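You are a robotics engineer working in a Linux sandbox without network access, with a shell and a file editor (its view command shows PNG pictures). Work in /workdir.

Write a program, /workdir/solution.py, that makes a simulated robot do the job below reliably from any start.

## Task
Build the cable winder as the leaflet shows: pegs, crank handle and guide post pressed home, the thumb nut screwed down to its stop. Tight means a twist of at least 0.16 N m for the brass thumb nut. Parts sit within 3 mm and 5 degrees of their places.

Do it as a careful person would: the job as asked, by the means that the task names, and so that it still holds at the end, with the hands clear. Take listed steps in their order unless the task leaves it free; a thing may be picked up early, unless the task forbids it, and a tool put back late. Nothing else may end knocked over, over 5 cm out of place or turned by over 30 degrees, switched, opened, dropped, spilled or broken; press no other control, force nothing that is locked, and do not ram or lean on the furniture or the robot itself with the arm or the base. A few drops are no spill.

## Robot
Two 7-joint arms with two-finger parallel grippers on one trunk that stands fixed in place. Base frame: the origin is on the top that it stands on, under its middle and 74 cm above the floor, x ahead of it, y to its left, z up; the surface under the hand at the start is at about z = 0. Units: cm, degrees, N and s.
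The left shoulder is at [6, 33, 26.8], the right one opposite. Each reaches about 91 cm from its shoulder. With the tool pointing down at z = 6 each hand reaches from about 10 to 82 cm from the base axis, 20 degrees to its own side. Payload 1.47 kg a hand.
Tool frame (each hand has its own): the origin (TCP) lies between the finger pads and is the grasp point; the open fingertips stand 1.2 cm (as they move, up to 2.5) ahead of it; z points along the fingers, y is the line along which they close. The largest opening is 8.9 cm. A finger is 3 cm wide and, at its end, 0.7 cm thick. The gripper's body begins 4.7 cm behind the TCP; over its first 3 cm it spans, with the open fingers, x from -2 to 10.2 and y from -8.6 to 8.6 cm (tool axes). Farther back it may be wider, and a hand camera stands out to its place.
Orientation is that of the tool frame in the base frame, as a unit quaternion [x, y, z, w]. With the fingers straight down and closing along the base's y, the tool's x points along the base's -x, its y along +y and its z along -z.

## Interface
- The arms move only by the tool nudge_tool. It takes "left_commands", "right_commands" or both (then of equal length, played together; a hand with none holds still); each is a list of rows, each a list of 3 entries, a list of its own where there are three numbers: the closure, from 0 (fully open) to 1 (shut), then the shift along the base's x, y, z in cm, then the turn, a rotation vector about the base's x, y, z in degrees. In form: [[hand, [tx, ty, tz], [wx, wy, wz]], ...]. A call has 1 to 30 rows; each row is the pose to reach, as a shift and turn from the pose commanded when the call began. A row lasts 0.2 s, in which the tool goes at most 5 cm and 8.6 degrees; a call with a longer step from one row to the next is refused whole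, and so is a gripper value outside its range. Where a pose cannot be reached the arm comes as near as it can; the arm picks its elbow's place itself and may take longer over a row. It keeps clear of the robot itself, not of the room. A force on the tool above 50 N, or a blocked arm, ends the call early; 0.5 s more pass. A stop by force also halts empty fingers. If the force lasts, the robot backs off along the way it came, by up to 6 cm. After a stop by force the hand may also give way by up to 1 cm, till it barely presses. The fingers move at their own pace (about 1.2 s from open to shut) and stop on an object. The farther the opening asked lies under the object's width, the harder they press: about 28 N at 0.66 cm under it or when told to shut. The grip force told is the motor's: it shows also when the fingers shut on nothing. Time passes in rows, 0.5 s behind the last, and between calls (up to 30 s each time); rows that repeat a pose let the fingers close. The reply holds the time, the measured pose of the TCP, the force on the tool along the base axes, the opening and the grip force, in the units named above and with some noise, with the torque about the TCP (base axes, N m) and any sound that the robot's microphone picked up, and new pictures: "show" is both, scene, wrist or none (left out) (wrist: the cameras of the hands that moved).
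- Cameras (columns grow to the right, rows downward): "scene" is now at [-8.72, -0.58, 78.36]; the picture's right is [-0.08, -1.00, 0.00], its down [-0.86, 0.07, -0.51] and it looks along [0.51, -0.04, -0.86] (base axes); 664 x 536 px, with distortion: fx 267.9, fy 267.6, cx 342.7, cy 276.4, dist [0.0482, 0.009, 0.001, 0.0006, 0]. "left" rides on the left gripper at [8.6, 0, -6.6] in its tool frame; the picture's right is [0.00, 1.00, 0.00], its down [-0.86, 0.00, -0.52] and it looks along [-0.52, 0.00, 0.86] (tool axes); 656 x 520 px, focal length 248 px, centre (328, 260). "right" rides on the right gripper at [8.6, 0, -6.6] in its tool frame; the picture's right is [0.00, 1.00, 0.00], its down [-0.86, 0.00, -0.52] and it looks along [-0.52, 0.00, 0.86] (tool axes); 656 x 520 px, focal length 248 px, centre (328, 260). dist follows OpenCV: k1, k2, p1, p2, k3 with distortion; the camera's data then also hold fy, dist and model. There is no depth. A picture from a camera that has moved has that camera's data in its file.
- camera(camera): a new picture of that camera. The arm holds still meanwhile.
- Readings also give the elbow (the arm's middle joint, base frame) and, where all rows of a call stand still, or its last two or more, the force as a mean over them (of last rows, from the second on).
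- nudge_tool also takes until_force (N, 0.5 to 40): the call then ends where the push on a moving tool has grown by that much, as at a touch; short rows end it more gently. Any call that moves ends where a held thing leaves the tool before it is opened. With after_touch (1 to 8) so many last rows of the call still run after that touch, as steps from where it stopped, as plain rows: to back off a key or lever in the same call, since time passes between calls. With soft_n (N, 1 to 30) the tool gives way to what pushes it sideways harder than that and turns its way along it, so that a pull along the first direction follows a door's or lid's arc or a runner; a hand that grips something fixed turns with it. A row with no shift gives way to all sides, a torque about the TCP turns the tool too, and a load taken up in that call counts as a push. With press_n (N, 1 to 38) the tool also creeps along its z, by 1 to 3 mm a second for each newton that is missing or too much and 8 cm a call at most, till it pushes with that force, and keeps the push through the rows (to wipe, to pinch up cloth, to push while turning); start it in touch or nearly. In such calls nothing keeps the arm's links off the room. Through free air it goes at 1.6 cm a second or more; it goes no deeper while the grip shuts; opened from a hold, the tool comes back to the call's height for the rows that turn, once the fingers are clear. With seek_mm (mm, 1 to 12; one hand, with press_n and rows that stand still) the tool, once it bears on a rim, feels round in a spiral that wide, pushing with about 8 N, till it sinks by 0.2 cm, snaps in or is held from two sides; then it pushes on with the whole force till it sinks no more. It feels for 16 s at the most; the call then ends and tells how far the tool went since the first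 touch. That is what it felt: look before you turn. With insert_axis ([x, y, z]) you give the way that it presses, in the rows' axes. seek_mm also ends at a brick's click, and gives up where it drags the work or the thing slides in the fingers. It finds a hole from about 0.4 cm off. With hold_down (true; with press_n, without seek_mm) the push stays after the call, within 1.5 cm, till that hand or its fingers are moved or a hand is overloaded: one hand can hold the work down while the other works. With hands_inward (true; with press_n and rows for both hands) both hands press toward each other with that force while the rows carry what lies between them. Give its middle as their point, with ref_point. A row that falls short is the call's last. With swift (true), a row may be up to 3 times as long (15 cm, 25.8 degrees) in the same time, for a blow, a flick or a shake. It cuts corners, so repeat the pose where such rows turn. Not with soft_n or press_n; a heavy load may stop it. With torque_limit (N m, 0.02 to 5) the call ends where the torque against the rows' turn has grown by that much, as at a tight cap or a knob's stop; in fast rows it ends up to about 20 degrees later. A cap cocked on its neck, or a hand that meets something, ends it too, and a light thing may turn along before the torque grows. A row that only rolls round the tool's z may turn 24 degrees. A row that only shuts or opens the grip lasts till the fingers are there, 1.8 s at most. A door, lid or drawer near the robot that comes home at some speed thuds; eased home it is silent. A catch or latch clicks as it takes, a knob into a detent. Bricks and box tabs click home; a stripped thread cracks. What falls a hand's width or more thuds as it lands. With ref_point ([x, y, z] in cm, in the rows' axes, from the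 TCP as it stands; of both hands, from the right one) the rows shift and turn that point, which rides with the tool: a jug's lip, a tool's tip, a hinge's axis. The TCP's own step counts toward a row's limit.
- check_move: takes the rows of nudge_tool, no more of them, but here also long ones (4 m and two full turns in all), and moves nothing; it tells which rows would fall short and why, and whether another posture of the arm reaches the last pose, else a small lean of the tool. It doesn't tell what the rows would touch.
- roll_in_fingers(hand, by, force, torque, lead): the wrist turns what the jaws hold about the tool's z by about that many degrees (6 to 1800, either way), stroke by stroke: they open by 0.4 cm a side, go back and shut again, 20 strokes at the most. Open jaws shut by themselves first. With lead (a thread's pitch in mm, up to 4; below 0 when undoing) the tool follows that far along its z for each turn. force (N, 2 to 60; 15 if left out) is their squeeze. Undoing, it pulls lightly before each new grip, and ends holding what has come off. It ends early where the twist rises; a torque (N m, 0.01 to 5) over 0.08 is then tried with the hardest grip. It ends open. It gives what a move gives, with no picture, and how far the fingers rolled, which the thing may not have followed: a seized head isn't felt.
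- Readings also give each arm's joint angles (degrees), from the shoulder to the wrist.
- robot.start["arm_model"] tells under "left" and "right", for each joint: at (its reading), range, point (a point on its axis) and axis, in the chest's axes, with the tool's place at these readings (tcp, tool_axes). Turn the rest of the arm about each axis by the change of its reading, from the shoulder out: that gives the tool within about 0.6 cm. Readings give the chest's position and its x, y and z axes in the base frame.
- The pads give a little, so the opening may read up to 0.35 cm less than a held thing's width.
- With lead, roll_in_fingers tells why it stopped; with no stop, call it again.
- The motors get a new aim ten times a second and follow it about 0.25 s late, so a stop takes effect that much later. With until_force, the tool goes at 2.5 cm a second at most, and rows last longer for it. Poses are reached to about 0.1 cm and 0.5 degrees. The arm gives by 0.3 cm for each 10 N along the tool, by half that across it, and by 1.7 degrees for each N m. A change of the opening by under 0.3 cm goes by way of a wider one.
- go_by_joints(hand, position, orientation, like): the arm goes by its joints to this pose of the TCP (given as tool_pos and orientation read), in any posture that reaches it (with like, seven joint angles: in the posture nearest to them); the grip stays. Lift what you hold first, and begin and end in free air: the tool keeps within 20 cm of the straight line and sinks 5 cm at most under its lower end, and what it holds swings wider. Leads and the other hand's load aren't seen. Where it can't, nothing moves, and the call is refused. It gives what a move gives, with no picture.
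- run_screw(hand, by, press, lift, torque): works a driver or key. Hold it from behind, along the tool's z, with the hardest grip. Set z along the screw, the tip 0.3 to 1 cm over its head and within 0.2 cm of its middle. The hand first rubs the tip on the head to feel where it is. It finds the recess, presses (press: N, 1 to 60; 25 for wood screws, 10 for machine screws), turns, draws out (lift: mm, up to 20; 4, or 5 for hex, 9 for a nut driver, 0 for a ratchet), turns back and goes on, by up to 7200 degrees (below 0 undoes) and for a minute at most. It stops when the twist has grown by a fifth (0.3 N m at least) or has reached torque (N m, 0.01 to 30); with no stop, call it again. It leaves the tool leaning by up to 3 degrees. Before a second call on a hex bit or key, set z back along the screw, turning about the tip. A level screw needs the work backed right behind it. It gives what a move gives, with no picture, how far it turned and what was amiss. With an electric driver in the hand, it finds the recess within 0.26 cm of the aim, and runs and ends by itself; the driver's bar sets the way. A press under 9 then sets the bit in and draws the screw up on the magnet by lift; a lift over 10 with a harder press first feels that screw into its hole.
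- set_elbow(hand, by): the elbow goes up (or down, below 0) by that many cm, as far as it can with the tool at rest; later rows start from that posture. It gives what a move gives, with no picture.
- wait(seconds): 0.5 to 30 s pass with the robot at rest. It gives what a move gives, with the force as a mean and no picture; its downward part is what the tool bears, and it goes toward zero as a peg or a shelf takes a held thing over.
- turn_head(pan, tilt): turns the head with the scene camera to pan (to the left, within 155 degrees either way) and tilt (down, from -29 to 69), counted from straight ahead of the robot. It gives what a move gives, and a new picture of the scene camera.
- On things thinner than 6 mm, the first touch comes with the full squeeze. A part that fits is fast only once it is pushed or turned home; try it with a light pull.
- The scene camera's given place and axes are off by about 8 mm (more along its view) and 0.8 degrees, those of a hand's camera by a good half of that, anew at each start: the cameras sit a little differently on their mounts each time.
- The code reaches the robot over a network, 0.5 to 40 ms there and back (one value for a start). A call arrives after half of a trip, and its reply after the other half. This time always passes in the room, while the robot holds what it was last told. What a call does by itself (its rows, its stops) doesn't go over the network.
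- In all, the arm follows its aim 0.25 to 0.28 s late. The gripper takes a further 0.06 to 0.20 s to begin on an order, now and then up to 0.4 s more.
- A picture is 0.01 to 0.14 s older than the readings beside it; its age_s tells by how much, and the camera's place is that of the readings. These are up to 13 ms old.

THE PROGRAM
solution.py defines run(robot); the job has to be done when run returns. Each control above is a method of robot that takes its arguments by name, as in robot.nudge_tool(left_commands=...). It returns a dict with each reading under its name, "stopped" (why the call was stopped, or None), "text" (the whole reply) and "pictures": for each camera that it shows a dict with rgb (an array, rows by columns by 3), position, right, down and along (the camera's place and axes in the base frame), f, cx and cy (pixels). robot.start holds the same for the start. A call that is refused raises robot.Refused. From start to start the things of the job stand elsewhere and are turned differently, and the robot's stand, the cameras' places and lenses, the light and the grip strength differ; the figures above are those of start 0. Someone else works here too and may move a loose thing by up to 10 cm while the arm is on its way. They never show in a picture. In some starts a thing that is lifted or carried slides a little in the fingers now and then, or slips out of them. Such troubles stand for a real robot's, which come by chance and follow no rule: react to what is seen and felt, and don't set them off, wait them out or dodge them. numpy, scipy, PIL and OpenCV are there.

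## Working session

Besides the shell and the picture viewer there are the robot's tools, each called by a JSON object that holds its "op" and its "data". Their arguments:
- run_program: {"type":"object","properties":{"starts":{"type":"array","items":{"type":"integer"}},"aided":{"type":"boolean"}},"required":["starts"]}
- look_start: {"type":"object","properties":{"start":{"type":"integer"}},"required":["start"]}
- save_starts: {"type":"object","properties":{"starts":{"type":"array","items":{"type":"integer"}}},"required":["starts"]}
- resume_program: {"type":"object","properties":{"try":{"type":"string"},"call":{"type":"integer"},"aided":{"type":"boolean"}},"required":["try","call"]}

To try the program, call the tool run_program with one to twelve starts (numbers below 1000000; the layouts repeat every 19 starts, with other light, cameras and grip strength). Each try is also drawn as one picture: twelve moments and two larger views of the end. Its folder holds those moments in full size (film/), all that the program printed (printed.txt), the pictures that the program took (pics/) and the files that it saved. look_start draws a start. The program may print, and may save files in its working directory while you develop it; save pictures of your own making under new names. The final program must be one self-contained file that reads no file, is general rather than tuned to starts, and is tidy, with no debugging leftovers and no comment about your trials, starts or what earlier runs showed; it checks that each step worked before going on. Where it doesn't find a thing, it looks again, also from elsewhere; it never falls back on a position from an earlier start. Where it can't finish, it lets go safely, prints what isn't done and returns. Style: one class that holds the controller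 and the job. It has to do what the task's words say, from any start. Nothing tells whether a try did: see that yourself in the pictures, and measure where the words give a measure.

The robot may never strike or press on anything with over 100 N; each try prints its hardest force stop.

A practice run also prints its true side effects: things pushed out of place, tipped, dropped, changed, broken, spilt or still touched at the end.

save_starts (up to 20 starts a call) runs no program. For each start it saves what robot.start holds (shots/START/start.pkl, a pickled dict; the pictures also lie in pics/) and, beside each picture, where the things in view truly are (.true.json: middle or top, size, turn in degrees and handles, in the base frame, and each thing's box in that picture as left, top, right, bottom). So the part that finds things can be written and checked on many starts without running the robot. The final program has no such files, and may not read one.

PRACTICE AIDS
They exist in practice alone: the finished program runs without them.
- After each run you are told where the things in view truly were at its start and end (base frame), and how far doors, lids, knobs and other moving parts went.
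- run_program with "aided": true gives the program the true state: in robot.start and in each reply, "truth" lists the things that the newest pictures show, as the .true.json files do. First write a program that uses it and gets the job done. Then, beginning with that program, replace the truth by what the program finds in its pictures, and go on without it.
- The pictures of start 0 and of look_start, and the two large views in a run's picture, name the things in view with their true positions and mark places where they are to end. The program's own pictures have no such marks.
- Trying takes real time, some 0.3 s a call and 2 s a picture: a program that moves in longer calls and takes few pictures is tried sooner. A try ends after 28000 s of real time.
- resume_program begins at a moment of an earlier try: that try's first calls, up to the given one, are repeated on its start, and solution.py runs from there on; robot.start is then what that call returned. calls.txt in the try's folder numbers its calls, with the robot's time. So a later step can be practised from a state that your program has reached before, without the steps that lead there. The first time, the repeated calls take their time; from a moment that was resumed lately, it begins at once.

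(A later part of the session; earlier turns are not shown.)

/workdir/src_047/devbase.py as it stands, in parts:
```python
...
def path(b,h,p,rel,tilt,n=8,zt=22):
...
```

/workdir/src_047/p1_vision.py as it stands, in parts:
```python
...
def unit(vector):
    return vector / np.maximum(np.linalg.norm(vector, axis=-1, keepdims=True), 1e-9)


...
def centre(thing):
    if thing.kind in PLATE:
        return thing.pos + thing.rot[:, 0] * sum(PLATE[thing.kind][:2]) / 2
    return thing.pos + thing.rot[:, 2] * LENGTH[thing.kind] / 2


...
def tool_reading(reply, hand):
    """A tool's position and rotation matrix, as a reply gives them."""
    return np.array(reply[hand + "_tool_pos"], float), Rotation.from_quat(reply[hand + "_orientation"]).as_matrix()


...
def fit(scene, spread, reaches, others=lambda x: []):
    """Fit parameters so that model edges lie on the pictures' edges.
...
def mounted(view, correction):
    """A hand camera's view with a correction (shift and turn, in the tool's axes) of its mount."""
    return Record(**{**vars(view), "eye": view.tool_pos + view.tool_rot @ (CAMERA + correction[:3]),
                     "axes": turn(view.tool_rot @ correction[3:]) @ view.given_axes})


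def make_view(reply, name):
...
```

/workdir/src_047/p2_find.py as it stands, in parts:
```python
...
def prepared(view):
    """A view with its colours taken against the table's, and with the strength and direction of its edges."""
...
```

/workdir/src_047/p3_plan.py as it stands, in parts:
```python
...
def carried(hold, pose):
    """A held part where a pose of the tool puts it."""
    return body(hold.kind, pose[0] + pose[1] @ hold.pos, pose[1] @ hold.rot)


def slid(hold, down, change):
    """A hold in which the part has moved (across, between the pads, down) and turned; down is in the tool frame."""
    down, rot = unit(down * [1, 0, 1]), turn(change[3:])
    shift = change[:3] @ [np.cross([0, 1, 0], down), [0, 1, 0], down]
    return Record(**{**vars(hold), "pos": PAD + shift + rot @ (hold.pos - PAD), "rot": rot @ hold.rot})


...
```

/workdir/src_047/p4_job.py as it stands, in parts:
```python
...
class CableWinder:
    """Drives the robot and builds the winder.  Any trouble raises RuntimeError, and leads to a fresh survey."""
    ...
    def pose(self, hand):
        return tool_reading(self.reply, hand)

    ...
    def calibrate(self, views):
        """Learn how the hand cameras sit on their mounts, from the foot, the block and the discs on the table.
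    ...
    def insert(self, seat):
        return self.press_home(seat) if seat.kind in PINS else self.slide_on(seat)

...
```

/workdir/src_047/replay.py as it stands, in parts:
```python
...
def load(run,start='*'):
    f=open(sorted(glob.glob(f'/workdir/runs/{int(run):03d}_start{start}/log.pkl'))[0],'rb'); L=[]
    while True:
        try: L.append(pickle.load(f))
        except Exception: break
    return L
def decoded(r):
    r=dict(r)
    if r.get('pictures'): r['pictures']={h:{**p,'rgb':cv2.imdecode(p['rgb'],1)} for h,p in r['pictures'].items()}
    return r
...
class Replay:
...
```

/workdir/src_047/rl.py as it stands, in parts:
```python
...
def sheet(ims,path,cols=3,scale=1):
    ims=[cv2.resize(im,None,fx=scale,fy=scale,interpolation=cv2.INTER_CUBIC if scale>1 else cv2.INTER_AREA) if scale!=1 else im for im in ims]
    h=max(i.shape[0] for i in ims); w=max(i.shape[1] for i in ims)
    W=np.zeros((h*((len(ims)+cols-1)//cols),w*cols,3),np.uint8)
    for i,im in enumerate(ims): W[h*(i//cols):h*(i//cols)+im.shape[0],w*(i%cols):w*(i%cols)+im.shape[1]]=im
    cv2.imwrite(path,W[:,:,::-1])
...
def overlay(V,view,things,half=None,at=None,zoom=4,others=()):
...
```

```bash
cd /workdir && f=runs/047_start407/printed.txt; grep -nE "PICK|MOUNT|Trouble|DROPPED|SET_DOWN|mounted|take_stock" $f | cut -c1-330 | head -24; n=$(grep -n "isn't seen at its seat" $f | head -1 | cut -d: -f1); sed -n "$((n-38)),$((n+2))p" $f | cut -c1-200
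```

```text
28:  * take_stock missing []; block[ 26.47 -19.5    0.  ] blue[17.93 20.49  0.  ] yellow[34.97 22.61 -0.  ] ring[ 35.95 -10.99   0.  ] nut[ 10.21 -10.64   0.  ] post[ 20.74 -30.73   0.  ] handle[ 14.44 -14.28   0.  ] peg[9.22 4.35 0.  ] peg[38.83  4.09  0.  ] peg[ 41.28 -23.86   0.  ] peg[ 43.08 -14.94   0.  ] ['0.21/356']
29:PICK left ring at [ 35.95 -10.99   0.  ] tilt -18 swing -79 cost 1.2
45:MOUNT left ring at [24.01  4.23  4.9 ] tilt -19 swing -85 cost 0.0
66:The ring is mounted.
68:PICK left blue at [17.93 20.49  0.  ] tilt -18 swing -2 cost 1.2
82:MOUNT left blue at [24.13  4.27  3.  ] tilt -18 swing -26 cost 0.2
104:The blue is mounted.
106:PICK left peg at [38.83  4.09  0.  ] tilt -0 swing -19 cost 0.0
120:MOUNT left peg at [24.34  1.27  3.2 ] tilt 0 swing -24 cost 0.9
127:DROPPED peg at [24.44  1.27 19.26] [(array([ 44.7, -13.1,   0.7]), 90), (array([ 41.3, -23.9,   2.7]), 0), (array([9.3, 4.4, 2.7]), 0), (array([ 44.5, -17. ,   0.7]), 90)]
128:Trouble: test drop.
155:  * take_stock missing []; block[ 26.47 -19.5    0.  ] yellow[34.97 22.62  0.  ] post[ 20.73 -30.74   0.  ] peg[9.24 4.36 0.  ] nut[ 10.21 -10.64   0.  ] handle[ 14.43 -14.28   0.  ] peg[ 41.3  -23.86   0.  ] peg[ 46.85 -11.64   0.7 ] peg[ 43.15 -14.76   0.7 ] ['0.28/113']
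156:PICK right peg at [ 41.3  -23.86   0.  ] tilt -0 swing -60 cost 0.0
170:MOUNT right peg at [26.96  4.55  3.2 ] tilt -0 swing -55 cost 0.9
190:The peg is mounted.
192:PICK right peg at [9.24 4.36 0.  ] tilt -0 swing -10 cost 1.2
206:MOUNT right peg at [23.52  7.24  3.2 ] tilt 0 swing 33 cost 1.2
226:The peg is mounted.
228:PICK right peg at [ 43.15 -14.76   0.7 ] tilt 0 swing -79 cost 0.0
243:SET_DOWN 
252:PICK right peg at [33.68  4.79  0.7 ] tilt 55 swing 72 cost 1.8
267:MOUNT right peg at [21.09  3.79  3.2 ] tilt -35 swing 88 cost 1.3
289:Trouble: the peg isn't seen at its seat.
314:  * take_stock missing []; block[ 26.47 -19.5    0.  ] yellow[34.98 22.62  0.  ] post[ 20.75 -30.76   0.  ] handle[ 14.44 -14.28   0.  ] nut[ 10.21 -10.64   0.  ] peg[ 46.82 -11.64   0.7 ] peg[23.34  2.2   4.89] ['0.28/540']
   216 t419 nudge r 10 [35.35, 1.91, 17.5] F [0.6, -0.2, 0.0] w 3.15 0.1 e56  
PICK right peg at [33.68  4.79  0.7 ] tilt 55 swing 72 cost 1.8
   219 t425 nudge r 20 [35.76, 1.18, 17.47] F [0.5, -0.6, -0.7] w 3.15 0.1 e56  
   220 t428 nudge r 14 [36.0, 0.81, 17.48] F [0.2, 0.0, 0.1] w 3.15 0.1 e35  
   221 t429 nudge r 1 [36.02, 0.81, 17.49] F [0.0, 0.3, -1.3] w 3.15 0.1 e36 show=wrist  
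  * track_part [33.64  4.88  0.7 ] ['0.69'] ['0.69/102']
   222 t435 nudge r 9 [35.87, 0.87, 5.24] F [-0.2, 0.3, -0.6] w 3.15 0.1 e32 until_force=6  
   223 t435 nudge r 1 [35.87, 0.86, 5.27] F [-1.0, 0.0, 0.2] w 3.15 0.0 e32 show=wrist  
  * track_part [33.66  4.84  0.7 ] ['0.72', '0.69'] ['0.69/100']
   224 t436 nudge r 1 [35.93, 0.82, 4.73] F [-0.8, 0.6, -0.3] w 3.15 0.0 e32 until_force=6  
   225 t437 nudge r 1 [35.96, 0.8, 3.55] F [-0.7, -0.3, 0.2] w 3.15 0.1 e31 until_force=6  
   226 t438 nudge r 1 [35.96, 0.78, 2.8] F [-0.6, 0.6, -0.3] w 3.15 0.1 e30 until_force=6  
   227 t440 nudge r 3 [35.97, 0.78, 2.81] F [-0.6, -0.3, 0.3] w 1.36 20.6 e31  
   228 t440 nudge r 1 [35.97, 0.78, 2.81] F [0.4, -0.2, 0.2] w 1.36 21.0 e31 show=wrist  
  * track_hold peg [ 0.96 -0.05  5.06] [-0.58  0.   -0.82] first 0.73 best 0.73 TRUE [-0.54 -0.04  2.94] tilt 90/91 err [-0.02 -0.01 -0.04] ['0.73/89']
   229 t443 nudge r 10 [36.04, 0.79, 17.59] F [-0.1, 0.3, -0.3] w 1.36 20.9 e36  
MOUNT right peg at [21.09  3.79  3.2 ] tilt -35 swing 88 cost 1.3
   231 t448 nudge r 18 [19.07, 4.59, 18.93] F [0.9, 0.6, -0.5] w 1.36 20.9 e56  
   232 t448 nudge r 1 [19.12, 4.62, 18.95] F [0.5, 0.4, -0.8] w 1.36 21.0 e56 show=wrist  
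  * track_hold peg [ 1.05 -0.08  5.17] [-0.58  0.01 -0.82] first 0.49 best 0.50 TRUE [-1.14  0.03  3.34] tilt 24/1 err [ 0.67 -0.07 -0.32] ['0.47/100']
  * track_winder [24.13  4.2 ] -83.0 spool [-0.05 -0.01] -81.9 ['0.87/548']
   233 t453 nudge r 6 [19.11, 4.61, 10.56] F [-0.3, -0.1, -0.3] w 1.36 21.4 e55 until_force=6  
   234 t454 nudge r 1 [19.09, 4.63, 10.02] F [-0.1, -0.1, 0.4] w 1.36 21.0 e55 until_force=6  
   235 t454 nudge r 1 [19.09, 4.61, 10.03] F [-0.1, -0.3, -0.4] w 1.36 20.7 e55 show=wrist  
  * track_hold peg [ 1.06 -0.07  5.17] [-0.58  0.02 -0.82] first 0.62 best 0.62 TRUE [-1.1   0.03  3.28] tilt 24/0 err [ 0.63 -0.07 -0.25] ['0.51/89']
  * track_winder [24.15  4.28] -82.8 spool [-0.08 -0.05] -82.5 ['0.67/379']
   236 t455 nudge r 1 [19.21, 4.63, 9.74] F [0.2, -0.6, 0.7] w 1.36 20.5 e54 until_force=6  
   237 t456 nudge r 1 [19.12, 4.64, 9.44] F [-0.3, -0.6, -1.3] w 1.36 20.3 e54 until_force=6  
   238 t457 nudge r 1 [19.11, 4.74, 9.35] F [0.2, -0.8, -1.3] w 1.36 20.0 e54 until_force=6  
   239 t458 nudge r 1 [19.11, 4.73, 9.19] F [-0.9, -0.9, -0.1] w 1.36 20.9 e54 until_force=6  
   240 t460 nudge r 14 [19.08, 4.76, 8.71] F [-0.8, -0.7, 1.2] w 1.36 21.0 e54 until_force=5 stopped in row 7 (right hand): the force on the tool changed by as muc 
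   241 t462 nudge r 8 [18.74, 5.01, 8.2] F [-4.4, 0.7, 9.3] w 1.39 21.0 e54 press_n=13  
   242 t464 nudge r 8 [18.75, 4.94, 6.7] F [-8.3, -3.8, 17.9] w 1.39 20.7 e53 press_n=20  
   243 t466 nudge r 3 [18.67, 4.94, 6.75] F [-0.7, 0.5, 0.6] w 2.39 0.1 e53  
   244 t468 nudge r 8 [19.13, 4.8, 16.85] F [-0.9, -0.3, 0.2] w 2.39 0.2 e56  
   245 t469 nudge r 1 [19.15, 4.8, 16.84] F [-0.2, 0.3, -0.7] w 2.39 0.0 e56 show=wrist  
  * is_seated ('peg', False, array([ 0.  ,  0.01, -0.01, -0.  ])) ['0.42/84']
  * complete failed ['0.42/84']
Trouble: the peg isn't seen at its seat.
RECOVER 
   246 t470 nudge r 3 [19.15, 4.8, 16.84] F [1.2, -0.2, 0.5] w 2.39 0.0 e56  
```

```bash
cd /workdir && f=runs/047_start407/printed.txt; sed -n 315,330p $f | cut -c1-200; grep -h "press_n=\(13\|20\)" runs/0[34]*_start*/printed.txt | awk '{s=($0~/snap/)?"snap":"none"; p=($0~/press_n=13/)?13:20; c[p" "s]++} END{for(k in c) print k,c[k]}'; grep -n "press_n=20" runs/0[34]*_start*/printed.txt | cut -c1-170 | tail -20
cat > t66.py <<'E'
import sys,time,re; sys.path.insert(0,'src')
from replay import *
import p4_job as M, rl
from p4_job import *
np.set_printoptions(precision=2,suppress=True)
def calibrated(L):
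    j=CableWinder(Replay(L)); V=[]
    for n in range(1,45):
        r=L[n][2]
        if L[n][0]=='nudge_tool' and r.get('pictures') and len(V)<8:
            r=decoded(r); h=list(r['pictures'])[0]; V.append(prepared(mounted(make_view(r,h),j.correction[h])))
    j.calibrate(V); return j
if __name__=='__main__':
    L=load(47,'407'); j=calibrated(L); ims=[]
    z=unit(np.array([-.58,0,-.82])); y=np.array([0,1.,0]); grasp=Record(kind='peg',pos=np.array([.96,-.05,5.06]),rot=np.array([np.cross(y,z),y,z]).T,width=1.36)
    for n in (228,232,235):
        r=decoded(L[n][2]); view=mounted(make_view(r,'right'),j.correction['right']); pose=tool_reading(r,'right'); down=-pose[1][2]; res=[]
        for tip in (-30,-20,-10,0,10,20,30):
            row=[]
            for depth in (-.5,0,.5,1,1.5):
                start=slid(grasp,down,np.array([0,0,depth,0,tip,0]))
                f=fit(lambda x:[(view,carried(slid(start,down,x),pose))],(.02,.1,.3,.5,1.5,3),(6,4,2,1.5))
                row.append(f.share); res.append((f.share,tip,depth,slid(start,down,f.x)))
            print(n,tip,np.array(row))
        b=max(res,key=lambda t:t[0]); print('best',b[:3],centre(b[3]),b[3].rot[:,2])
        ims+= [rl.overlay(M,view,[carried(h,pose)]) for h in (grasp,b[3])]
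    rl.sheet(ims,'v/x.png',cols=6,scale=.54)
E
python3 t66.py
```

```text
   276 t550 nudge l 12 [30.02, 56.06, 29.9] F [-0.6, -0.7, 0.7] w 0.56 0.1 e54  
   277 check right right hand would fall short: row 6, 7, 8 (row 6: the arm would meet the other arm; short by 4.6 cm and 0.0 deg
PICK left peg at [ 46.82 -11.64   0.7 ] tilt 55 swing 86 cost 16.3
   280 t555 nudge l 20 [43.07, -3.22, 19.2] F [-0.3, 0.3, 0.0] w 3.16 0.0 e52  
   281 t556 nudge l 4 [42.86, -14.16, 17.35] F [-0.2, 0.4, 0.5] w 3.16 0.0 e45  
   282 t557 nudge l 1 [42.86, -14.14, 17.38] F [-0.8, 0.1, 0.1] w 3.16 0.0 e45 show=wrist  
  * track_part [ 46.86 -11.62   0.7 ] ['0.77'] ['0.77/103']
   283 t562 nudge l 9 [42.97, -14.1, 5.26] F [0.4, -0.2, 0.6] w 3.16 0.0 e40 until_force=6  
   284 t563 nudge l 1 [42.96, -14.09, 5.29] F [-0.4, -0.2, -0.7] w 3.16 0.1 e40 show=wrist  
  * track_part [ 46.9  -11.59   0.7 ] ['0.85', '0.68'] ['0.68/101']
   285 t564 nudge l 1 [42.94, -14.24, 4.78] F [-0.1, 0.6, -0.8] w 3.16 0.1 e39 until_force=6  
   286 t565 nudge l 1 [43.03, -14.06, 3.46] F [0.0, 0.4, -0.3] w 3.16 0.0 e38 until_force=6  
   287 t566 nudge l 1 [43.01, -14.19, 2.9] F [0.3, 0.1, -0.7] w 3.16 0.2 e38 until_force=6  
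   288 t568 nudge l 3 [43.01, -14.19, 2.9] F [-0.3, 0.8, 0.3] w 1.36 20.7 e38  
   289 t568 nudge l 1 [43.01, -14.19, 2.9] F [-0.3, -0.6, -0.1] w 1.36 20.5 e38 show=wrist  
  * track_hold peg [0.83 0.01 5.07] [-0.57  0.01 -0.82] first 0.77 best 0.77 TRUE [-0.67  0.02  2.9 ] tilt 90/90 err [-0.01  0.02 -0.  ] ['0.77/90']
13 none 7
20 none 1
13 snap 207
20 snap 2
runs/044_start417/printed.txt:810:   735 t1513 nudge r 8 [32.56, -7.83, 12.74] F [-0.9, -2.7, 20.1] w 1.55 16.1 e56 press_n=20  snap
runs/047_start407/printed.txt:283:   242 t464 nudge r 8 [18.75, 4.94, 6.7] F [-8.3, -3.8, 17.9] w 1.39 20.7 e53 press_n=20  
runs/047_start407/printed.txt:349:   304 t593 nudge l 8 [26.66, -0.45, 7.13] F [-1.3, 0.2, 14.1] w 1.36 21.1 e43 press_n=20  snap, thud, thud
228 -30 [0.48 0.46 0.43 0.49 0.4 ]
228 -20 [0.51 0.47 0.55 0.47 0.49]
228 -10 [0.73 0.68 0.52 0.48 0.46]
228 0 [0.76 0.74 0.76 0.67 0.36]
228 10 [0.39 0.6  0.55 0.61 0.45]
228 20 [0.33 0.32 0.41 0.44 0.37]
228 30 [0.27 0.34 0.35 0.39 0.44]
best (np.float32(0.75851136), 0, 0.5) [-0.63 -0.06  2.97] [-0.59 -0.   -0.81]
232 -30 [0.43 0.45 0.63 0.51 0.44]
232 -20 [0.48 0.51 0.59 0.37 0.47]
232 -10 [0.54 0.55 0.49 0.46 0.54]
232 0 [0.49 0.41 0.5  0.47 0.44]
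232 10 [0.54 0.46 0.39 0.5  0.47]
232 20 [0.52 0.44 0.43 0.4  0.37]
232 30 [0.4  0.42 0.42 0.43 0.33]
best (np.float32(0.6293024), -30, 0.5) [-0.82 -0.02  2.94] [-0.11 -0.   -0.99]
235 -30 [0.48 0.4  0.68 0.52 0.49]
235 -20 [0.42 0.56 0.57 0.5  0.55]
235 -10 [0.47 0.45 0.55 0.54 0.5 ]
235 0 [0.48 0.62 0.57 0.44 0.53]
235 10 [0.54 0.54 0.49 0.57 0.4 ]
235 20 [0.4  0.43 0.49 0.43 0.33]
235 30 [0.51 0.47 0.47 0.42 0.35]
best (np.float32(0.679336), -30, 0.5) [-0.81 -0.01  2.96] [-0.1   0.   -0.99]
```

View /workdir/v/x.png

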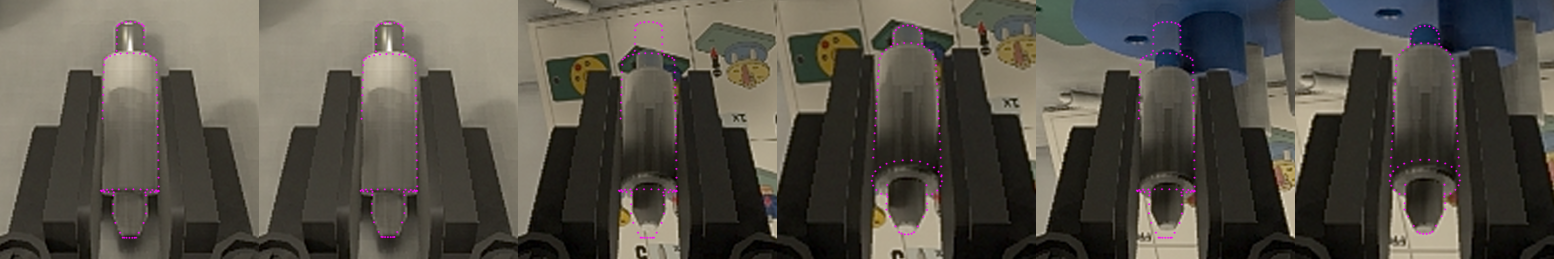

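```bash
cd /workdir && ls && wc -l src/*.py && cat build.py
```

```text
build.py
cams.py
e1.py
e10.py
e2.py
e3.py
e4.py
e5.py
e6.py
e7.py
e8.py
e9.py
ed.py
lst.py
mont.py
mont2.py
pics
runs
shots
solution.py
src
src_019
src_021
src_025
src_026
src_027
src_030
src_035
src_039
src_043
src_044
src_047
start0
sumr.sh
sumv.sh
t1.py
t10.py
t11.py
t12.py
t13.py
t14.py
t15.py
t16.py
t17.py
t18.py
t19.py
t2.py
t20.py
t21.py
t22.py
t23.py
t24.py
t25.py
t26.py
t27.py
t28.py
t29.py
t3.py
t30.py
t31.py
t32.py
t33.py
t34.py
t35.py
t36.py
t37.py
t38.py
t39.py
t4.py
t40.py
t41.py
t42.py
t43.py
t44.py
t45.py
t46.py
t47.py
t48.py
t49.py
t5.py
t50.py
t51.py
t52.py
t53.py
t54.py
t55.py
t56.py
t57.py
t58.py
t59.py
t6.py
t60.py
t61.py
t62.py
t63.py
t64.py
t65.py
t66.py
t7.py
t8.py
t9.py
unused.py
v
    22 src/data.py
    77 src/devbase.py
    50 src/dims.py
   395 src/p1_vision.py
   306 src/p2_find.py
   235 src/p3_plan.py
   762 src/p4_job.py
    48 src/probe.py
    34 src/replay.py
    33 src/rl.py
    50 src/surv.py
  2012 total
import sys,re
text='\n'.join(re.sub(r'^from p\d\w* import \*\n\n','',open(f'/workdir/src/{n}.py').read(),flags=re.M) for n in ('p1_vision','p2_find','p3_plan','p4_job'))
if sys.argv[1:]!=['final']:
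    text+='\n\n'+open('/workdir/src/trace.txt').read()
    for extra in sys.argv[1:]: text+='\n'+open(extra).read()
open('/workdir/solution.py','w').write(text)
compile(text,'solution.py','exec')
print(len(text.split('\n')),'lines')
```

```bash
cd /workdir && cat src/p4_job.py
```

```text
from p3_plan import *


# ---------------------------------------------------------------------------- the controller and the job

# Two rounds of looks for each hand: x, distance from the foot toward its own side, the camera's swing and its tilt.
STATIONS = [[(24, 10, -130, 25), (38, 0, -50, 15), (40, 18, 20, 20), (28, 26, 110, 10)],
            [(30, 3, 130, 20), (44, 14, -110, 15), (32, 30, -60, 28), (24, 14, 30, 25)]]
POSTURE = [0, -30, 0, 130, 0, 75, 0]  # an arm's usual joint angles, with the elbow up
SPINS = range(0, 360, 15)
# Offsets (x, y, turn) from the measured place, for one try after another at an insertion.
SEARCH = [(0, 0, 0), (0, 0, 0), (.12, 0, 2), (-.12, 0, -2), (0, .12, 4), (0, -.12, -4)]
NUT_TORQUE = .22
TRIES = 12  # for each part


class CableWinder:
    """Drives the robot and builds the winder.  Any trouble raises RuntimeError, and leads to a fresh survey."""

    def __init__(self, robot):
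        self.robot, self.reply = robot, dict(robot.start)
        self.closure = {hand: 0. for hand in SIDE}
        self.parked = set()
        self.correction = {hand: np.zeros(6) for hand in SIDE}
        self.lost = True               # whether the winder has to be sought with the head's camera
        self.drawn = False             # whether the foot has been drawn out
        self.started = False           # whether any part has been gripped yet
        self.tight = False             # whether the nut's twist has been felt; no picture shows that
        self.foot = self.spool = None  # the foot, and the pose of what turns on its axle
        self.done = []                 # the seats that are filled
        self.loose = []                # the block and the parts on the table
        self.clutter = np.zeros(AREA.shape[:2])
        self.hand = self.hold = None   # the hand that holds a part, and that part's pose in its tool frame
        self.grasp = None              # that pose when the part was gripped, or when it last slid
        self.doubted = set()           # the kinds of things whose places were doubted in this step
        self.touches = 0               # how often a hand has met something since a part was last gripped
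        self.tried = []                # the lines of sight of the ways that were taken in this step

    # ------------------------------------------------------------------------ moving

    def pose(self, hand):
        return tool_reading(self.reply, hand)

    def wound(self, hand):
        """How far the last joint has turned a downward tool to the left."""
        return SIDE[hand] * self.reply[hand + "_joint angles"][6]

    def rows(self, hand, poses):
        start, start_rot = self.pose(hand)
        rows, twist = [], np.zeros(3)
        for pos, rot in poses:
            short = turn_between(start_rot, rot)
            twist = short + 360 * unit(short) * round((twist - short) @ unit(short) / 360)
            rows.append([self.closure[hand], (pos - start).tolist(), twist.tolist()])
        return {hand + "_commands": rows}

    def nudge(self, hand, poses, **options):
        """One call of rows.  Returns False if it ended at the touch that was asked for."""
        self.reply = self.robot.nudge_tool(**self.rows(hand, poses), **options)
        stopped = self.reply["stopped"]
        if stopped and "as much as was asked" not in stopped:
            raise RuntimeError(f"the {hand} hand was {stopped}")
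        return not stopped

    def move(self, hand, poses, pace=4., **options):
        """Go through some poses, at a pace in cm for each row.  Returns False if a touch ended the move."""
        steps = subdivide([self.pose(hand), *poses], pace, 6.5)
        for first in range(0, len(steps), 20):
            part = steps[first:first + 20]
            if not self.nudge(hand, part, **options):
                return False
            pos, rot = self.pose(hand)
            if np.linalg.norm(pos - part[-1][0]) > 1 or np.linalg.norm(turn_between(rot, part[-1][1])) > 5:
                raise RuntimeError(f"the {hand} hand fell short")
        return True

    def lower(self, hand, pose, heights):
        """Come down toward a pose in stages, taking out some sideways error at each.  Returns False at a touch."""
        for height in heights:
            pos, rot = self.pose(hand)
            aim = pose[0] + height * UP
            aim[:2] -= .45 * (aim - pos)[:2] * (np.linalg.norm((aim - pos)[:2]) < .25)
            if not self.move(hand, [(aim, pose[1] if height > .6 else rot)], 1.5, until_force=6):
                return False
        return True

    def held_by(self, hand):
        return self.hold if hand == self.hand else None

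    def lift(self, hand):
        """Rise clear of the table's things, or as far as the arm can."""
        self.nudge(hand, subdivide([self.pose(hand), aloft(self.pose(hand), self.held_by(hand))], 1.5, 6.5))

    def way(self, hand, pose, hold=None):
        """The poses that lead a lifted hand round to the place above a pose."""
        start, end = aloft(self.pose(hand), self.held_by(hand)), aloft(pose, hold or self.held_by(hand))
        return [staged(start), *arc(hand, staged(start), staged(end), self.wound(hand)), end]

    def can_follow(self, hand, poses):
        return "every row is in reach" in self.robot.check_move(**self.rows(hand, poses))["text"]

    def can_reach(self, hand, pose, hold=None):
        """Whether a hand gets to a pose, and far enough above it for a part that it will hold there."""
        self.make_room(hand)
        poses = self.way(hand, pose, hold)
        return self.can_follow(hand, [*poses, raised(poses[-1], 1), pose])

    def travel(self, hand, pose):
        self.make_room(hand)
        self.parked.discard(hand)
        self.move(hand, self.way(hand, pose), 3. if self.hand == hand else 4.)
        if self.reply[hand + "_elbow"][2] < 35:
            self.reply = self.robot.set_elbow(hand=hand, by=30)

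    def straighten(self, hand):
        """Bring an arm that has wound itself up back into its usual posture, high above the table."""
        pos, rot = self.pose(hand)
        self.nudge(hand, subdivide([(pos, rot), raised((pos, rot), max(0, 38 - pos[2]))], 1.5, 6.5))
        if self.pose(hand)[0][2] < CLEAR + 10:
            raise RuntimeError(f"the {hand} hand can't rise")
        self.reply = self.robot.go_by_joints(hand=hand, position=[32, 33 * SIDE[hand], 38], like=POSTURE,
                                             orientation=Rotation.from_matrix(attitude(0)).as_quat().tolist())

    def park(self, hand):
        if hand not in self.parked:
            pose = np.array([30, 56 * SIDE[hand], 30]), attitude(44 * SIDE[hand])
            if not self.can_follow(hand, self.way(hand, pose)):
                self.straighten(hand)
            self.move(hand, self.way(hand, pose))
            self.parked.add(hand)

    def make_room(self, hand):
        self.park(other_hand(hand))

    def set_opening(self, hand, opening, wait=True):
        """Ask for an opening: at once, or along with the next move."""
        self.closure[hand] = float(np.clip(1 - opening / 8.9, 0, 1))
        if wait:
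            self.nudge(hand, [self.pose(hand)] * 3)

    # ------------------------------------------------------------------------ looking

    def look(self, hand):
        self.nudge(hand, [self.pose(hand)], show="wrist")
        return mounted(make_view(self.reply, hand), self.correction[hand])

    def past_held(self, view):
        """A view in which nothing is sought behind the part that its own hand holds."""
        if view.hand != self.hand:
            return view
        points = surface(self.hold)
        return Record(**{**vars(view), "boxes": np.concatenate([view.boxes, [[points.min(0), points.max(0)]]])})

    def seated(self, seat, frames=None):
        """A part at its seat; the post's is on the foot and all others are on the spool."""
        frame = (frames or (self.foot, self.spool))[seat.kind != "post"]
        return body(seat.kind, frame.pos + frame.rot @ [seat.x, seat.y, seat.z], frame.rot)

    def winder(self, frames=None):
        return [frames[0] if frames else self.foot] + [self.seated(seat, frames) for seat in self.done]

    def in_hand(self):
        return [carried(self.hold, self.pose(self.hand))] if self.hand else []

    def fit_winder(self, views, frames, play, reaches):
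        """The foot's and the spool's poses that suit the pictures near given ones, and the share of edges found."""
        def moved(x):
            foot = shifted(frames[0], np.insert(x[:3], 2, 0))
            return foot, body("spool", foot.pos + [x[3], x[4], 0], turn(x[5] * UP) @ frames[1].rot)

        result = fit(lambda x: list(product(views, self.winder(moved(x)))), [play, play, 2, .05, .05, 4], reaches,
                     lambda x: self.winder(moved(x)) + self.in_hand())
        shares, counts = (values[::len(self.done) + 1] for values in (result.shares, result.counts))
        return Record(frames=moved(result.x), share=result.share, foot_share=shares @ counts / max(counts.sum(), 1))

    def sees_winder(self, view):
        """Bring the winder's pose up to date with a picture.  Returns False if it isn't near its last place."""
        result = best_fit(self.fit_winder([view], (self.foot, self.spool), .3, reaches)
                          for reaches in ((8, 5, 3, 2, 1.5), (4, 2, 1.5)))
        if result.share > .36:
            self.foot, self.spool = result.frames
        return result.share > .36

    def track_winder(self, view):
        if not self.sees_winder(view):
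            raise RuntimeError("the winder isn't where it was")

    def find_winder(self, views):
        """Find the winder where it was, or else anywhere on the table.  Returns whether it is found."""
        def best(guesses):
            return best_fit(self.fit_winder(views, frames, .5, (6, 4, 2, 1.5)) for frames in guesses)

        result = best([(self.foot, self.spool)])
        discs = [seat for seat in self.done if seat.kind in DISCS]
        rough = rough_flat(views, "foot", discs[-1:]) if result.share < .65 else None
        if rough:
            foot = best([(foot, foot) for foot in (rough, turned(rough, 180 * UP))]).frames[0]
            angles = range(0, [1, 90, 360][len(discs)], 15)
            result = best_fit([result, best([(foot, shifted(foot, [0, 0, 0, angle])) for angle in angles])])
        self.foot, self.spool = result.frames
        return max(result.share, result.foot_share) > .55

    def over_seat(self, views, seat, height):
        """The part that the pictures show at a seat, near some height, with the share of its edges found."""
        part = shifted(self.seated(seat), [0, 0, height - seat.z, 0])
        others = [self.seated(other) for other in self.done if other != seat] + [self.foot] + self.in_hand()
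        result = fit(lambda x: list(product(views, [shifted(part, x)])), [.04, .04, .3, 1], (4, 3, 2, 1.5),
                     lambda x: others)
        return Record(**vars(shifted(part, result.x)), share=result.share)

    def is_seated(self, views, seat):
        part = self.over_seat(views, seat, seat.z)
        return part.share > .55 and -.5 < part.pos[2] - seat.z < .3

    def track_hold(self, view, spread=(.02, .1, .3, .5, 1.5, 3)):
        """Measure how the held part sits between the fingers; it may have slid down, or even tipped."""
        def attempt(depth, tip):
            start = slid(self.grasp, down, np.array([0, 0, depth, 0, tip, 0]))
            result = fit(lambda x: [(view, carried(slid(start, down, x), pose))], spread, (6, 4, 2, 1.5),
                         lambda x: self.winder())
            return np.average([result.share, .6], weights=[result.counts[0], 15]), slid(start, down, result.x)

        self.check_grip()
        pose = self.pose(self.hand)
        down = -pose[1][2]
        share, self.hold = attempt(0, 0)
        for doubt, tips in ((.65, [0]), (.42, [-20, -10, 10, 20])):
            if share < doubt:
                attempts = [attempt(depth, tip) for depth, tip in product((-.5, 0, .5, 1, 1.5), tips)]
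                better, hold = max(attempts, key=lambda result: result[0])
                if better > max(share + .15, .5):
                    share, self.hold, self.grasp = better, hold, hold
        if share < .3:
            raise RuntimeError(f"the {self.hold.kind} isn't seen between the fingers")

    def is_holding(self):
        width, force = self.reply[self.hand + "_grip_width"], self.reply[self.hand + "_grip_force"]
        return width > self.hold.width - .55 and force > 5

    def check_grip(self):
        if not self.is_holding():
            raise RuntimeError(f"the {self.hold.kind} isn't in the fingers")

    # ------------------------------------------------------------------------ surveying

    def spot_foot(self):
        """Find the foot roughly with the head's camera, moving the arms and the head if need be."""
        foot = None if self.foot else rough_flat([prepared(make_view(self.robot.start, "scene"))], "foot")
        for pan in (0, -40, 40):
            if foot is None:
                for hand in SIDE:
                    self.park(hand)
                self.reply = self.robot.turn_head(pan=pan, tilt=60)
                foot = rough_flat([prepared(make_view(self.reply, "scene"))], "foot")
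        if foot is None:
            raise RuntimeError("the winder's foot isn't seen")
        self.foot = self.spool = foot

    def look_round(self, stations):
        """Pictures of the table from both hands."""
        views = []
        for hand in sorted(SIDE, key=lambda hand: hand in self.parked):
            if hand != self.hand:
                self.set_opening(hand, .6, wait=False)
            for x, away, swing, tilt in stations:
                pos = np.array([x, SIDE[hand] * max(SIDE[hand] * self.foot.pos[1] + away, -10), 23])
                pose = pos, attitude(bearing(pos - SHOULDER[hand]) + SIDE[hand] * swing, tilt)
                if self.can_reach(hand, pose):
                    self.travel(hand, pose)
                    views.append(self.past_held(self.look(hand)))
        return [prepared(view) for view in views]

    def calibrate(self, views):
        """Learn how the hand cameras sit on their mounts, from the foot, the block and the discs on the table.

        Where a camera's pictures are matched badly, the fit begins anew from another guess.
        Returns whether it can be trusted: it has to match several pictures of each camera.
        """
        flats = [flat for flat in (rough_flat(views, kind) for kind in FACE) if flat]
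        if len(flats) < 2:
            return False
        start, best, chance = self.correction, 0, np.random.default_rng(0)
        for _ in range(15):
            result = fit_mounts(views, flats, start)
            worse = min(SIDE, key=result.shares.get)
            if result.shares[worse] > best:
                self.correction, best = result.corrections, result.shares[worse]
            if best > .78:
< truncated lines 289-445 >
...     return plan[0]
        raise RuntimeError(f"there is no free spot for the {kind}")

    # ------------------------------------------------------------------------ taking up and setting down

    def track_part(self, view, part, close=False):
        """A loose part as a picture shows it; from close by, it may turn out to be the other way round."""
        others = [thing for thing in self.winder() + self.loose if thing is not part]
        found = refined([view], part, others, reaches=(7, 4, 2, 1.5))
        if close:
            found = either_way([view], found, others, bias=.03)
        if found.share < .3:
            raise RuntimeError(f"the {part.kind} isn't where it was")
        part.pos, part.rot = found.pos, found.rot

    def check_neighbours(self, view, part):
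        """Raise if something that could have come near a part has left its place."""
        known = self.winder() + self.loose
        for thing in [self.foot] + self.loose:
            if thing is not part and np.linalg.norm(thing.pos - part.pos) < 22 and thing.kind not in self.doubted:
                found = refined([self.past_held(view)], thing, [other for other in known if other is not thing])
                if found.count > 40 and found.share < .35:
                    self.doubted.add(thing.kind)
                    raise RuntimeError(f"the {thing.kind} isn't where it was")

    def grip(self, hand, hold, part):
        """Close the fingers on a part that rests between them, and measure how it sits."""
        self.set_opening(hand, hold.width - .85)
        pos, rot = self.pose(hand)
        self.hand, self.started, self.touches = hand, True, 0
        axes = hold.rot if part.kind in SMALL else rot.T @ part.rot
        middle = (centre(part) - pos) @ rot * [1, 0, 1]
        self.hold = Record(**{**vars(hold), "pos": middle - axes[:, 2] * LENGTH[part.kind] / 2, "rot": axes})
        self.check_grip()
        self.loose = [thing for thing in self.loose if thing is not part]
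        self.hold.width, self.grasp = self.reply[hand + "_grip_width"], self.hold
        self.track_hold(self.look(hand), (.1, .15, .015, .5, 1, 2))
        self.grasp = self.hold

    def let_go(self, margin):
        hand, width = self.hand, self.hold.width
        self.hand = self.hold = None
        self.set_opening(hand, width + margin)

    def draw_aside(self, way):
        """Draw a lying part that is between the open fingertips away from whatever keeps them from going deeper."""
        pos, rot = self.pose(way.hand)
        if is_lying(way.place) and clearances((pos, rot), way.opening).min() < 1.7 * RADIUS[way.place.kind]:
            solid = self.obstacles(but=way.place)[0]
            shift = max(np.outer([0, -1.5, 1.5], rot[:, 1]),
                        key=lambda shift: gap(solid, (way.pose[0] + shift, rot), way.opening))
            self.move(way.hand, [(pos + shift, rot)], .2, until_force=6)

    def come_down(self, way, heights):
        if not self.lower(way.hand, tool_pose(way.hold, way.place, way.spin), heights):
            self.touches += 1
            if not self.hand:
                self.draw_aside(way)
            raise RuntimeError(f"the {way.hand} hand touched something on its way down")

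    def pick(self, way):
        """Grip a part where it is, unless the close look shows that it lies the other way round."""
        hand, hold, part = way.hand, way.hold, way.place
        direction = part.rot[:, 2].copy()
        self.tried.append(sight_line(way))
        self.set_opening(hand, way.opening, wait=False)
        self.travel(hand, way.pose)
        view = self.look(hand)
        self.track_part(view, part)
        self.check_neighbours(view, part)
        above = surface(part)[:, 2].max() + 1.3 + fingertip(hold.width) - way.pose[0][2]
        self.come_down(way, [above])
        self.track_part(self.look(hand), part, close=True)
        if part.rot[:, 2] @ direction < 0:
            return self.lift(hand)
        self.come_down(way, [above - .5, .7, 0])
        self.grip(hand, hold, part)

    def set_down(self):
        """Put the held part on the table, to be gripped anew."""
        hand, way = self.hand, self.choose_rest()
        self.travel(hand, way.pose)
        view = self.look(hand)
        self.track_hold(view)
        self.check_neighbours(view, way.place)
        way.hold = self.hold
        lowest = min(0, clearances(tool_pose(self.hold, way.place), self.hold.width).min())
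        self.come_down(way, [2 - lowest, .7 - lowest])
        self.land(1.2)
        self.loose.append(way.place)

    def land(self, depth):
        """Lower the held part till it touches, let go of it and lift the hand."""
        hand = self.hand
        self.move(hand, [raised(self.pose(hand), -depth)], depth / 12, until_force=2)
        self.let_go(1.8)
        self.lift(hand)

    def draw_out(self, base):
        """Draw the foot by its axle a little away from an arm's base, which leaves no room at the post's hole."""
        taken = around(self.loose, 1) | (self.clutter > 0)
        away = DRAW * unit((self.goal(SEATS[-1]).pos - base) * [1, 1, 0])
        shift = min((turn(angle * UP) @ away for angle in (0, -25, 25, -50, 50)),
                    key=lambda shift: np.sum(taken & footprint(shifted(self.foot, [*shift, 0]))))
        holds, obstacles = [standing_hold("foot", 5.5, tilt) for tilt in TILTS], self.obstacles(but=self.foot)
        way = self.cheapest([way for hold in holds for way in postures(hold, self.foot, SPINS, [1.8], *obstacles)])
        if way is None:
            raise RuntimeError("the axle is out of reach")
        self.set_opening(way.hand, way.opening, wait=False)
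        self.travel(way.hand, way.pose)
        self.track_winder(self.look(way.hand))
        way.place = self.foot
        self.come_down(way, [7.5, .7, 0])
        self.set_opening(way.hand, 0)
        self.drawn, (pos, rot) = True, self.pose(way.hand)
        self.move(way.hand, [(pos + shift, rot)], .3)
        self.set_opening(way.hand, way.opening)
        self.foot = self.spool = shifted(self.foot, [*(self.pose(way.hand)[0] - pos)[:2], 0, 0])
        self.lift(way.hand)
        self.survey()

    # ------------------------------------------------------------------------ mounting

    def depth(self, seat):
        """How far the held part has gone onto the axle or into its hole."""
        return seat.entry - self.in_hand()[0].pos[2]

    def has_entered(self, seat):
        aside = (self.in_hand()[0].pos - self.goal(seat).pos)[:2]
        return np.linalg.norm(aside) < .3 and .3 < self.depth(seat) < seat.entry - seat.z + .3

    def sink(self, seat, depth, pace, force):
        """Lower the held part to a depth.  Returns False if it met a force on the way."""
        return depth <= self.depth(seat) or self.move(
            self.hand, [raised(self.pose(self.hand), self.depth(seat) - depth)], pace, until_force=force)

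    def press(self, rows, **options):
        still = self.rows(self.hand, [self.pose(self.hand)] * rows)
        self.reply = self.robot.nudge_tool(**still, insert_axis=[0, 0, -1], **options)
        self.check_grip()

    def press_home(self, seat):
        """Press a pin into its hole.  Returns whether it snapped in."""
        self.sink(seat, 1.4, .12, 5)
        for force in (13, 20):
            snapped = "snap" in str(self.reply.get("heard"))
            self.press(8, press_n=force)
            if snapped or "snap" in str(self.reply.get("heard")):
                return True
            if self.depth(seat) < .3:
                return False
        return self.depth(seat) > seat.entry - seat.z - .15

    def slide_on(self, seat):
        """Let a part down the axle, feeling round where it catches.  Returns whether it came far enough."""
        full = seat.entry - self.goal(seat).pos[2]
        stages = [(min(full, 1.7), .15), (full - 1.3, .5), (full + .3 * (seat.kind != "ring"), .15)]
        for tries_left in (2, 1, 0):
            all(self.sink(seat, depth, pace, 4) for depth, pace in stages)
            if self.depth(seat) > full - (.8 if seat.kind == "ring" else .25):
                return True
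            if tries_left:
                self.press(2, press_n=4, seek_mm=3)
        return False

    def tighten(self, seat):
        """Screw the nut down until the twist shows its stop, and a fresh grip turns it no farther."""
        hand, height = self.hand, self.in_hand()[0].pos[2]
        above = GRIP_HEIGHTS["nut"][0] + fingertip(self.hold.width)
        rot = sweep_start(hand, self.pose(hand)[0], robot_points(self.reply["head pan, tilt"][0]))
        self.let_go(1)
        for _ in range(6):
            pos = np.append(self.foot.pos[:2], np.clip(height, seat.z, RELEASE["nut"]) + above)
            self.move(hand, arc(hand, self.pose(hand), (pos, rot), self.wound(hand)))
            self.reply = self.robot.roll_in_fingers(hand=hand, by=1080, force=15, torque=NUT_TORQUE, lead=1.25)
            self.closure[hand] = 1 - self.reply[hand + "_grip_width"] / 8.9
            height, stopped = self.pose(hand)[0][2] - above, self.reply["stopped"]
            if stopped and "rose to the torque" not in stopped:
                break
            self.tight = bool(stopped) and self.reply["fingers rolled"] < 45
            if self.tight:
                return
        raise RuntimeError("the nut didn't come tight")

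    def insert(self, seat):
        return self.press_home(seat) if seat.kind in PINS else self.slide_on(seat)

    def turn_crank(self):
        """With the handle still in the fingers, set the discs square to the foot as the leaflet shows them."""
        def spool_yaw():
            return bearing(self.in_hand()[0].pos - self.foot.pos) + 45

        for _ in range(3):
            pos, rot = self.pose(self.hand)
            angle = wrap(bearing(self.foot.rot[:, 0]) - spool_yaw(), 90)
            back = turn(np.clip(angle, -10, 10) * UP)
            if abs(angle) > 1.5:
                self.move(self.hand, [(self.foot.pos + back @ (pos - self.foot.pos), back @ rot)], .2, until_force=6)
        self.spool.rot = turn(spool_yaw() * UP)

    def complete(self, seat):
        """Leave an inserted part as it has to be, and look whether it sits there."""
        hand = self.hand
        if seat.kind in DISCS:
            yaw, home = bearing(self.in_hand()[0].rot[:, 0]), bearing(self.foot.rot[:, 0])
            if seat.kind == "blue":
                yaw = home + wrap(yaw - home, 90)
            self.spool = body("spool", self.foot.pos, turn(yaw * UP))
        if seat.kind == "handle":
            self.turn_crank()
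        if seat.kind == "nut":
            self.tighten(seat)
        else:
            self.let_go(1)
        self.lift(hand)
        view = self.look(hand)
        self.done.append(seat)
        if not (self.sees_winder(view) and self.is_seated([view], seat)):
            raise RuntimeError(f"the {self.done.pop().kind} isn't seen at its seat")
        print(f"The {seat.kind} is mounted.")

    def mount(self, way):
        hand, seat = self.hand, way.seat

        def aim(offset=(0, 0, 0)):
            goal = shifted(self.goal(seat, seat.entry), np.insert(offset, 2, 0))
            return tool_pose(self.hold, goal, way.spin)

        def align():
            view = self.look(hand)
            self.track_hold(view)
            self.track_winder(view)

        self.tried.append(sight_line(way))
        self.travel(hand, way.pose)
        align()
        for offset in SEARCH:
            self.lower(hand, aim(), [1.6, 1])
            align()
            if self.lower(hand, aim(offset), [.7, .45, .3, .18]) and self.insert(seat):
                return self.complete(seat)
            self.move(hand, [raised(self.pose(hand), max(self.depth(seat), -.5) + 1.6)], .5)
        self.lift(hand)
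        self.set_down()
        raise RuntimeError(f"the {seat.kind} didn't go in")

    # ------------------------------------------------------------------------ the job

    def step(self):
        """Bring the next part to its seat, or at least nearer to it."""
        seats = self.next_seats()
        for base in SHOULDER.values():
            cramped = np.linalg.norm((self.goal(SEATS[-1]).pos - base)[:2]) < CRAMPED
            if cramped and not (self.drawn or self.hand) and len(self.done) < 2:
                self.draw_out(base)
        if not self.hand:
            hindered = self.touches % 4 > 1 and seats[0].kind in SMALL
            choices = [self.choose_pick, self.choose_rescue][::-1 if hindered else 1]
            way = next(filter(None, (choose(seats) for choose in choices)), None)
            if way is None:
                raise RuntimeError(f"no {seats[0].kind} is found within reach")
            self.pick(way)
        if self.hand:
            for seat in filter(self.has_entered, seats):
                if self.insert(seat):
                    return self.complete(seat)
            self.lift(self.hand)
            way = self.choose_mounting(seats)
            if way:
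                self.mount(way)
            else:
                self.set_down()

    def recover(self):
        """Notice if the held part is gone, and lift the hands clear."""
        if self.hand and not self.is_holding():
            self.hand = self.hold = None
        for hand in SIDE:
            if hand not in self.parked:
                if hand != self.hand:
                    free = self.reply[hand + "_grip_width"] + (1 if self.reply[hand + "_grip_force"] > 5 else 0)
                    self.set_opening(hand, max(free, 8.9 * (1 - self.closure[hand])))
                self.lift(hand)

    def build(self):
        surveyed, tries = False, 0
        while len(self.done) < len(SEATS) and tries < TRIES:
            count = len(self.done)
            try:
                if not surveyed:
                    self.recover()
                    self.survey()
                    surveyed = True
                if len(self.done) < len(SEATS):
                    self.step()
            except (RuntimeError, self.robot.Refused) as trouble:
                print(f"Trouble: {trouble}.")
                surveyed = False
            tries += 1
            if len(self.done) > count:
                tries, self.doubted, self.tried = 0, set(), []

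    def finish(self):
        """Put down what is still held, take the hands away, and tell what is left undone."""
        for action in (self.recover, lambda: self.hand and self.set_down(), lambda: self.hand and self.land(CLEAR + 1),
                       lambda: self.park("left"), lambda: self.park("right")):
            try:
                action()
            except (RuntimeError, self.robot.Refused) as trouble:
                print(f"Trouble: {trouble}.")
        undone = [seat.kind for seat in SEATS if seat not in self.done]
        print("Not done: " + ", ".join(undone) if undone else "The cable winder is built.")


def run(robot):
    job = CableWinder(robot)
    job.build()
    job.finish()
```

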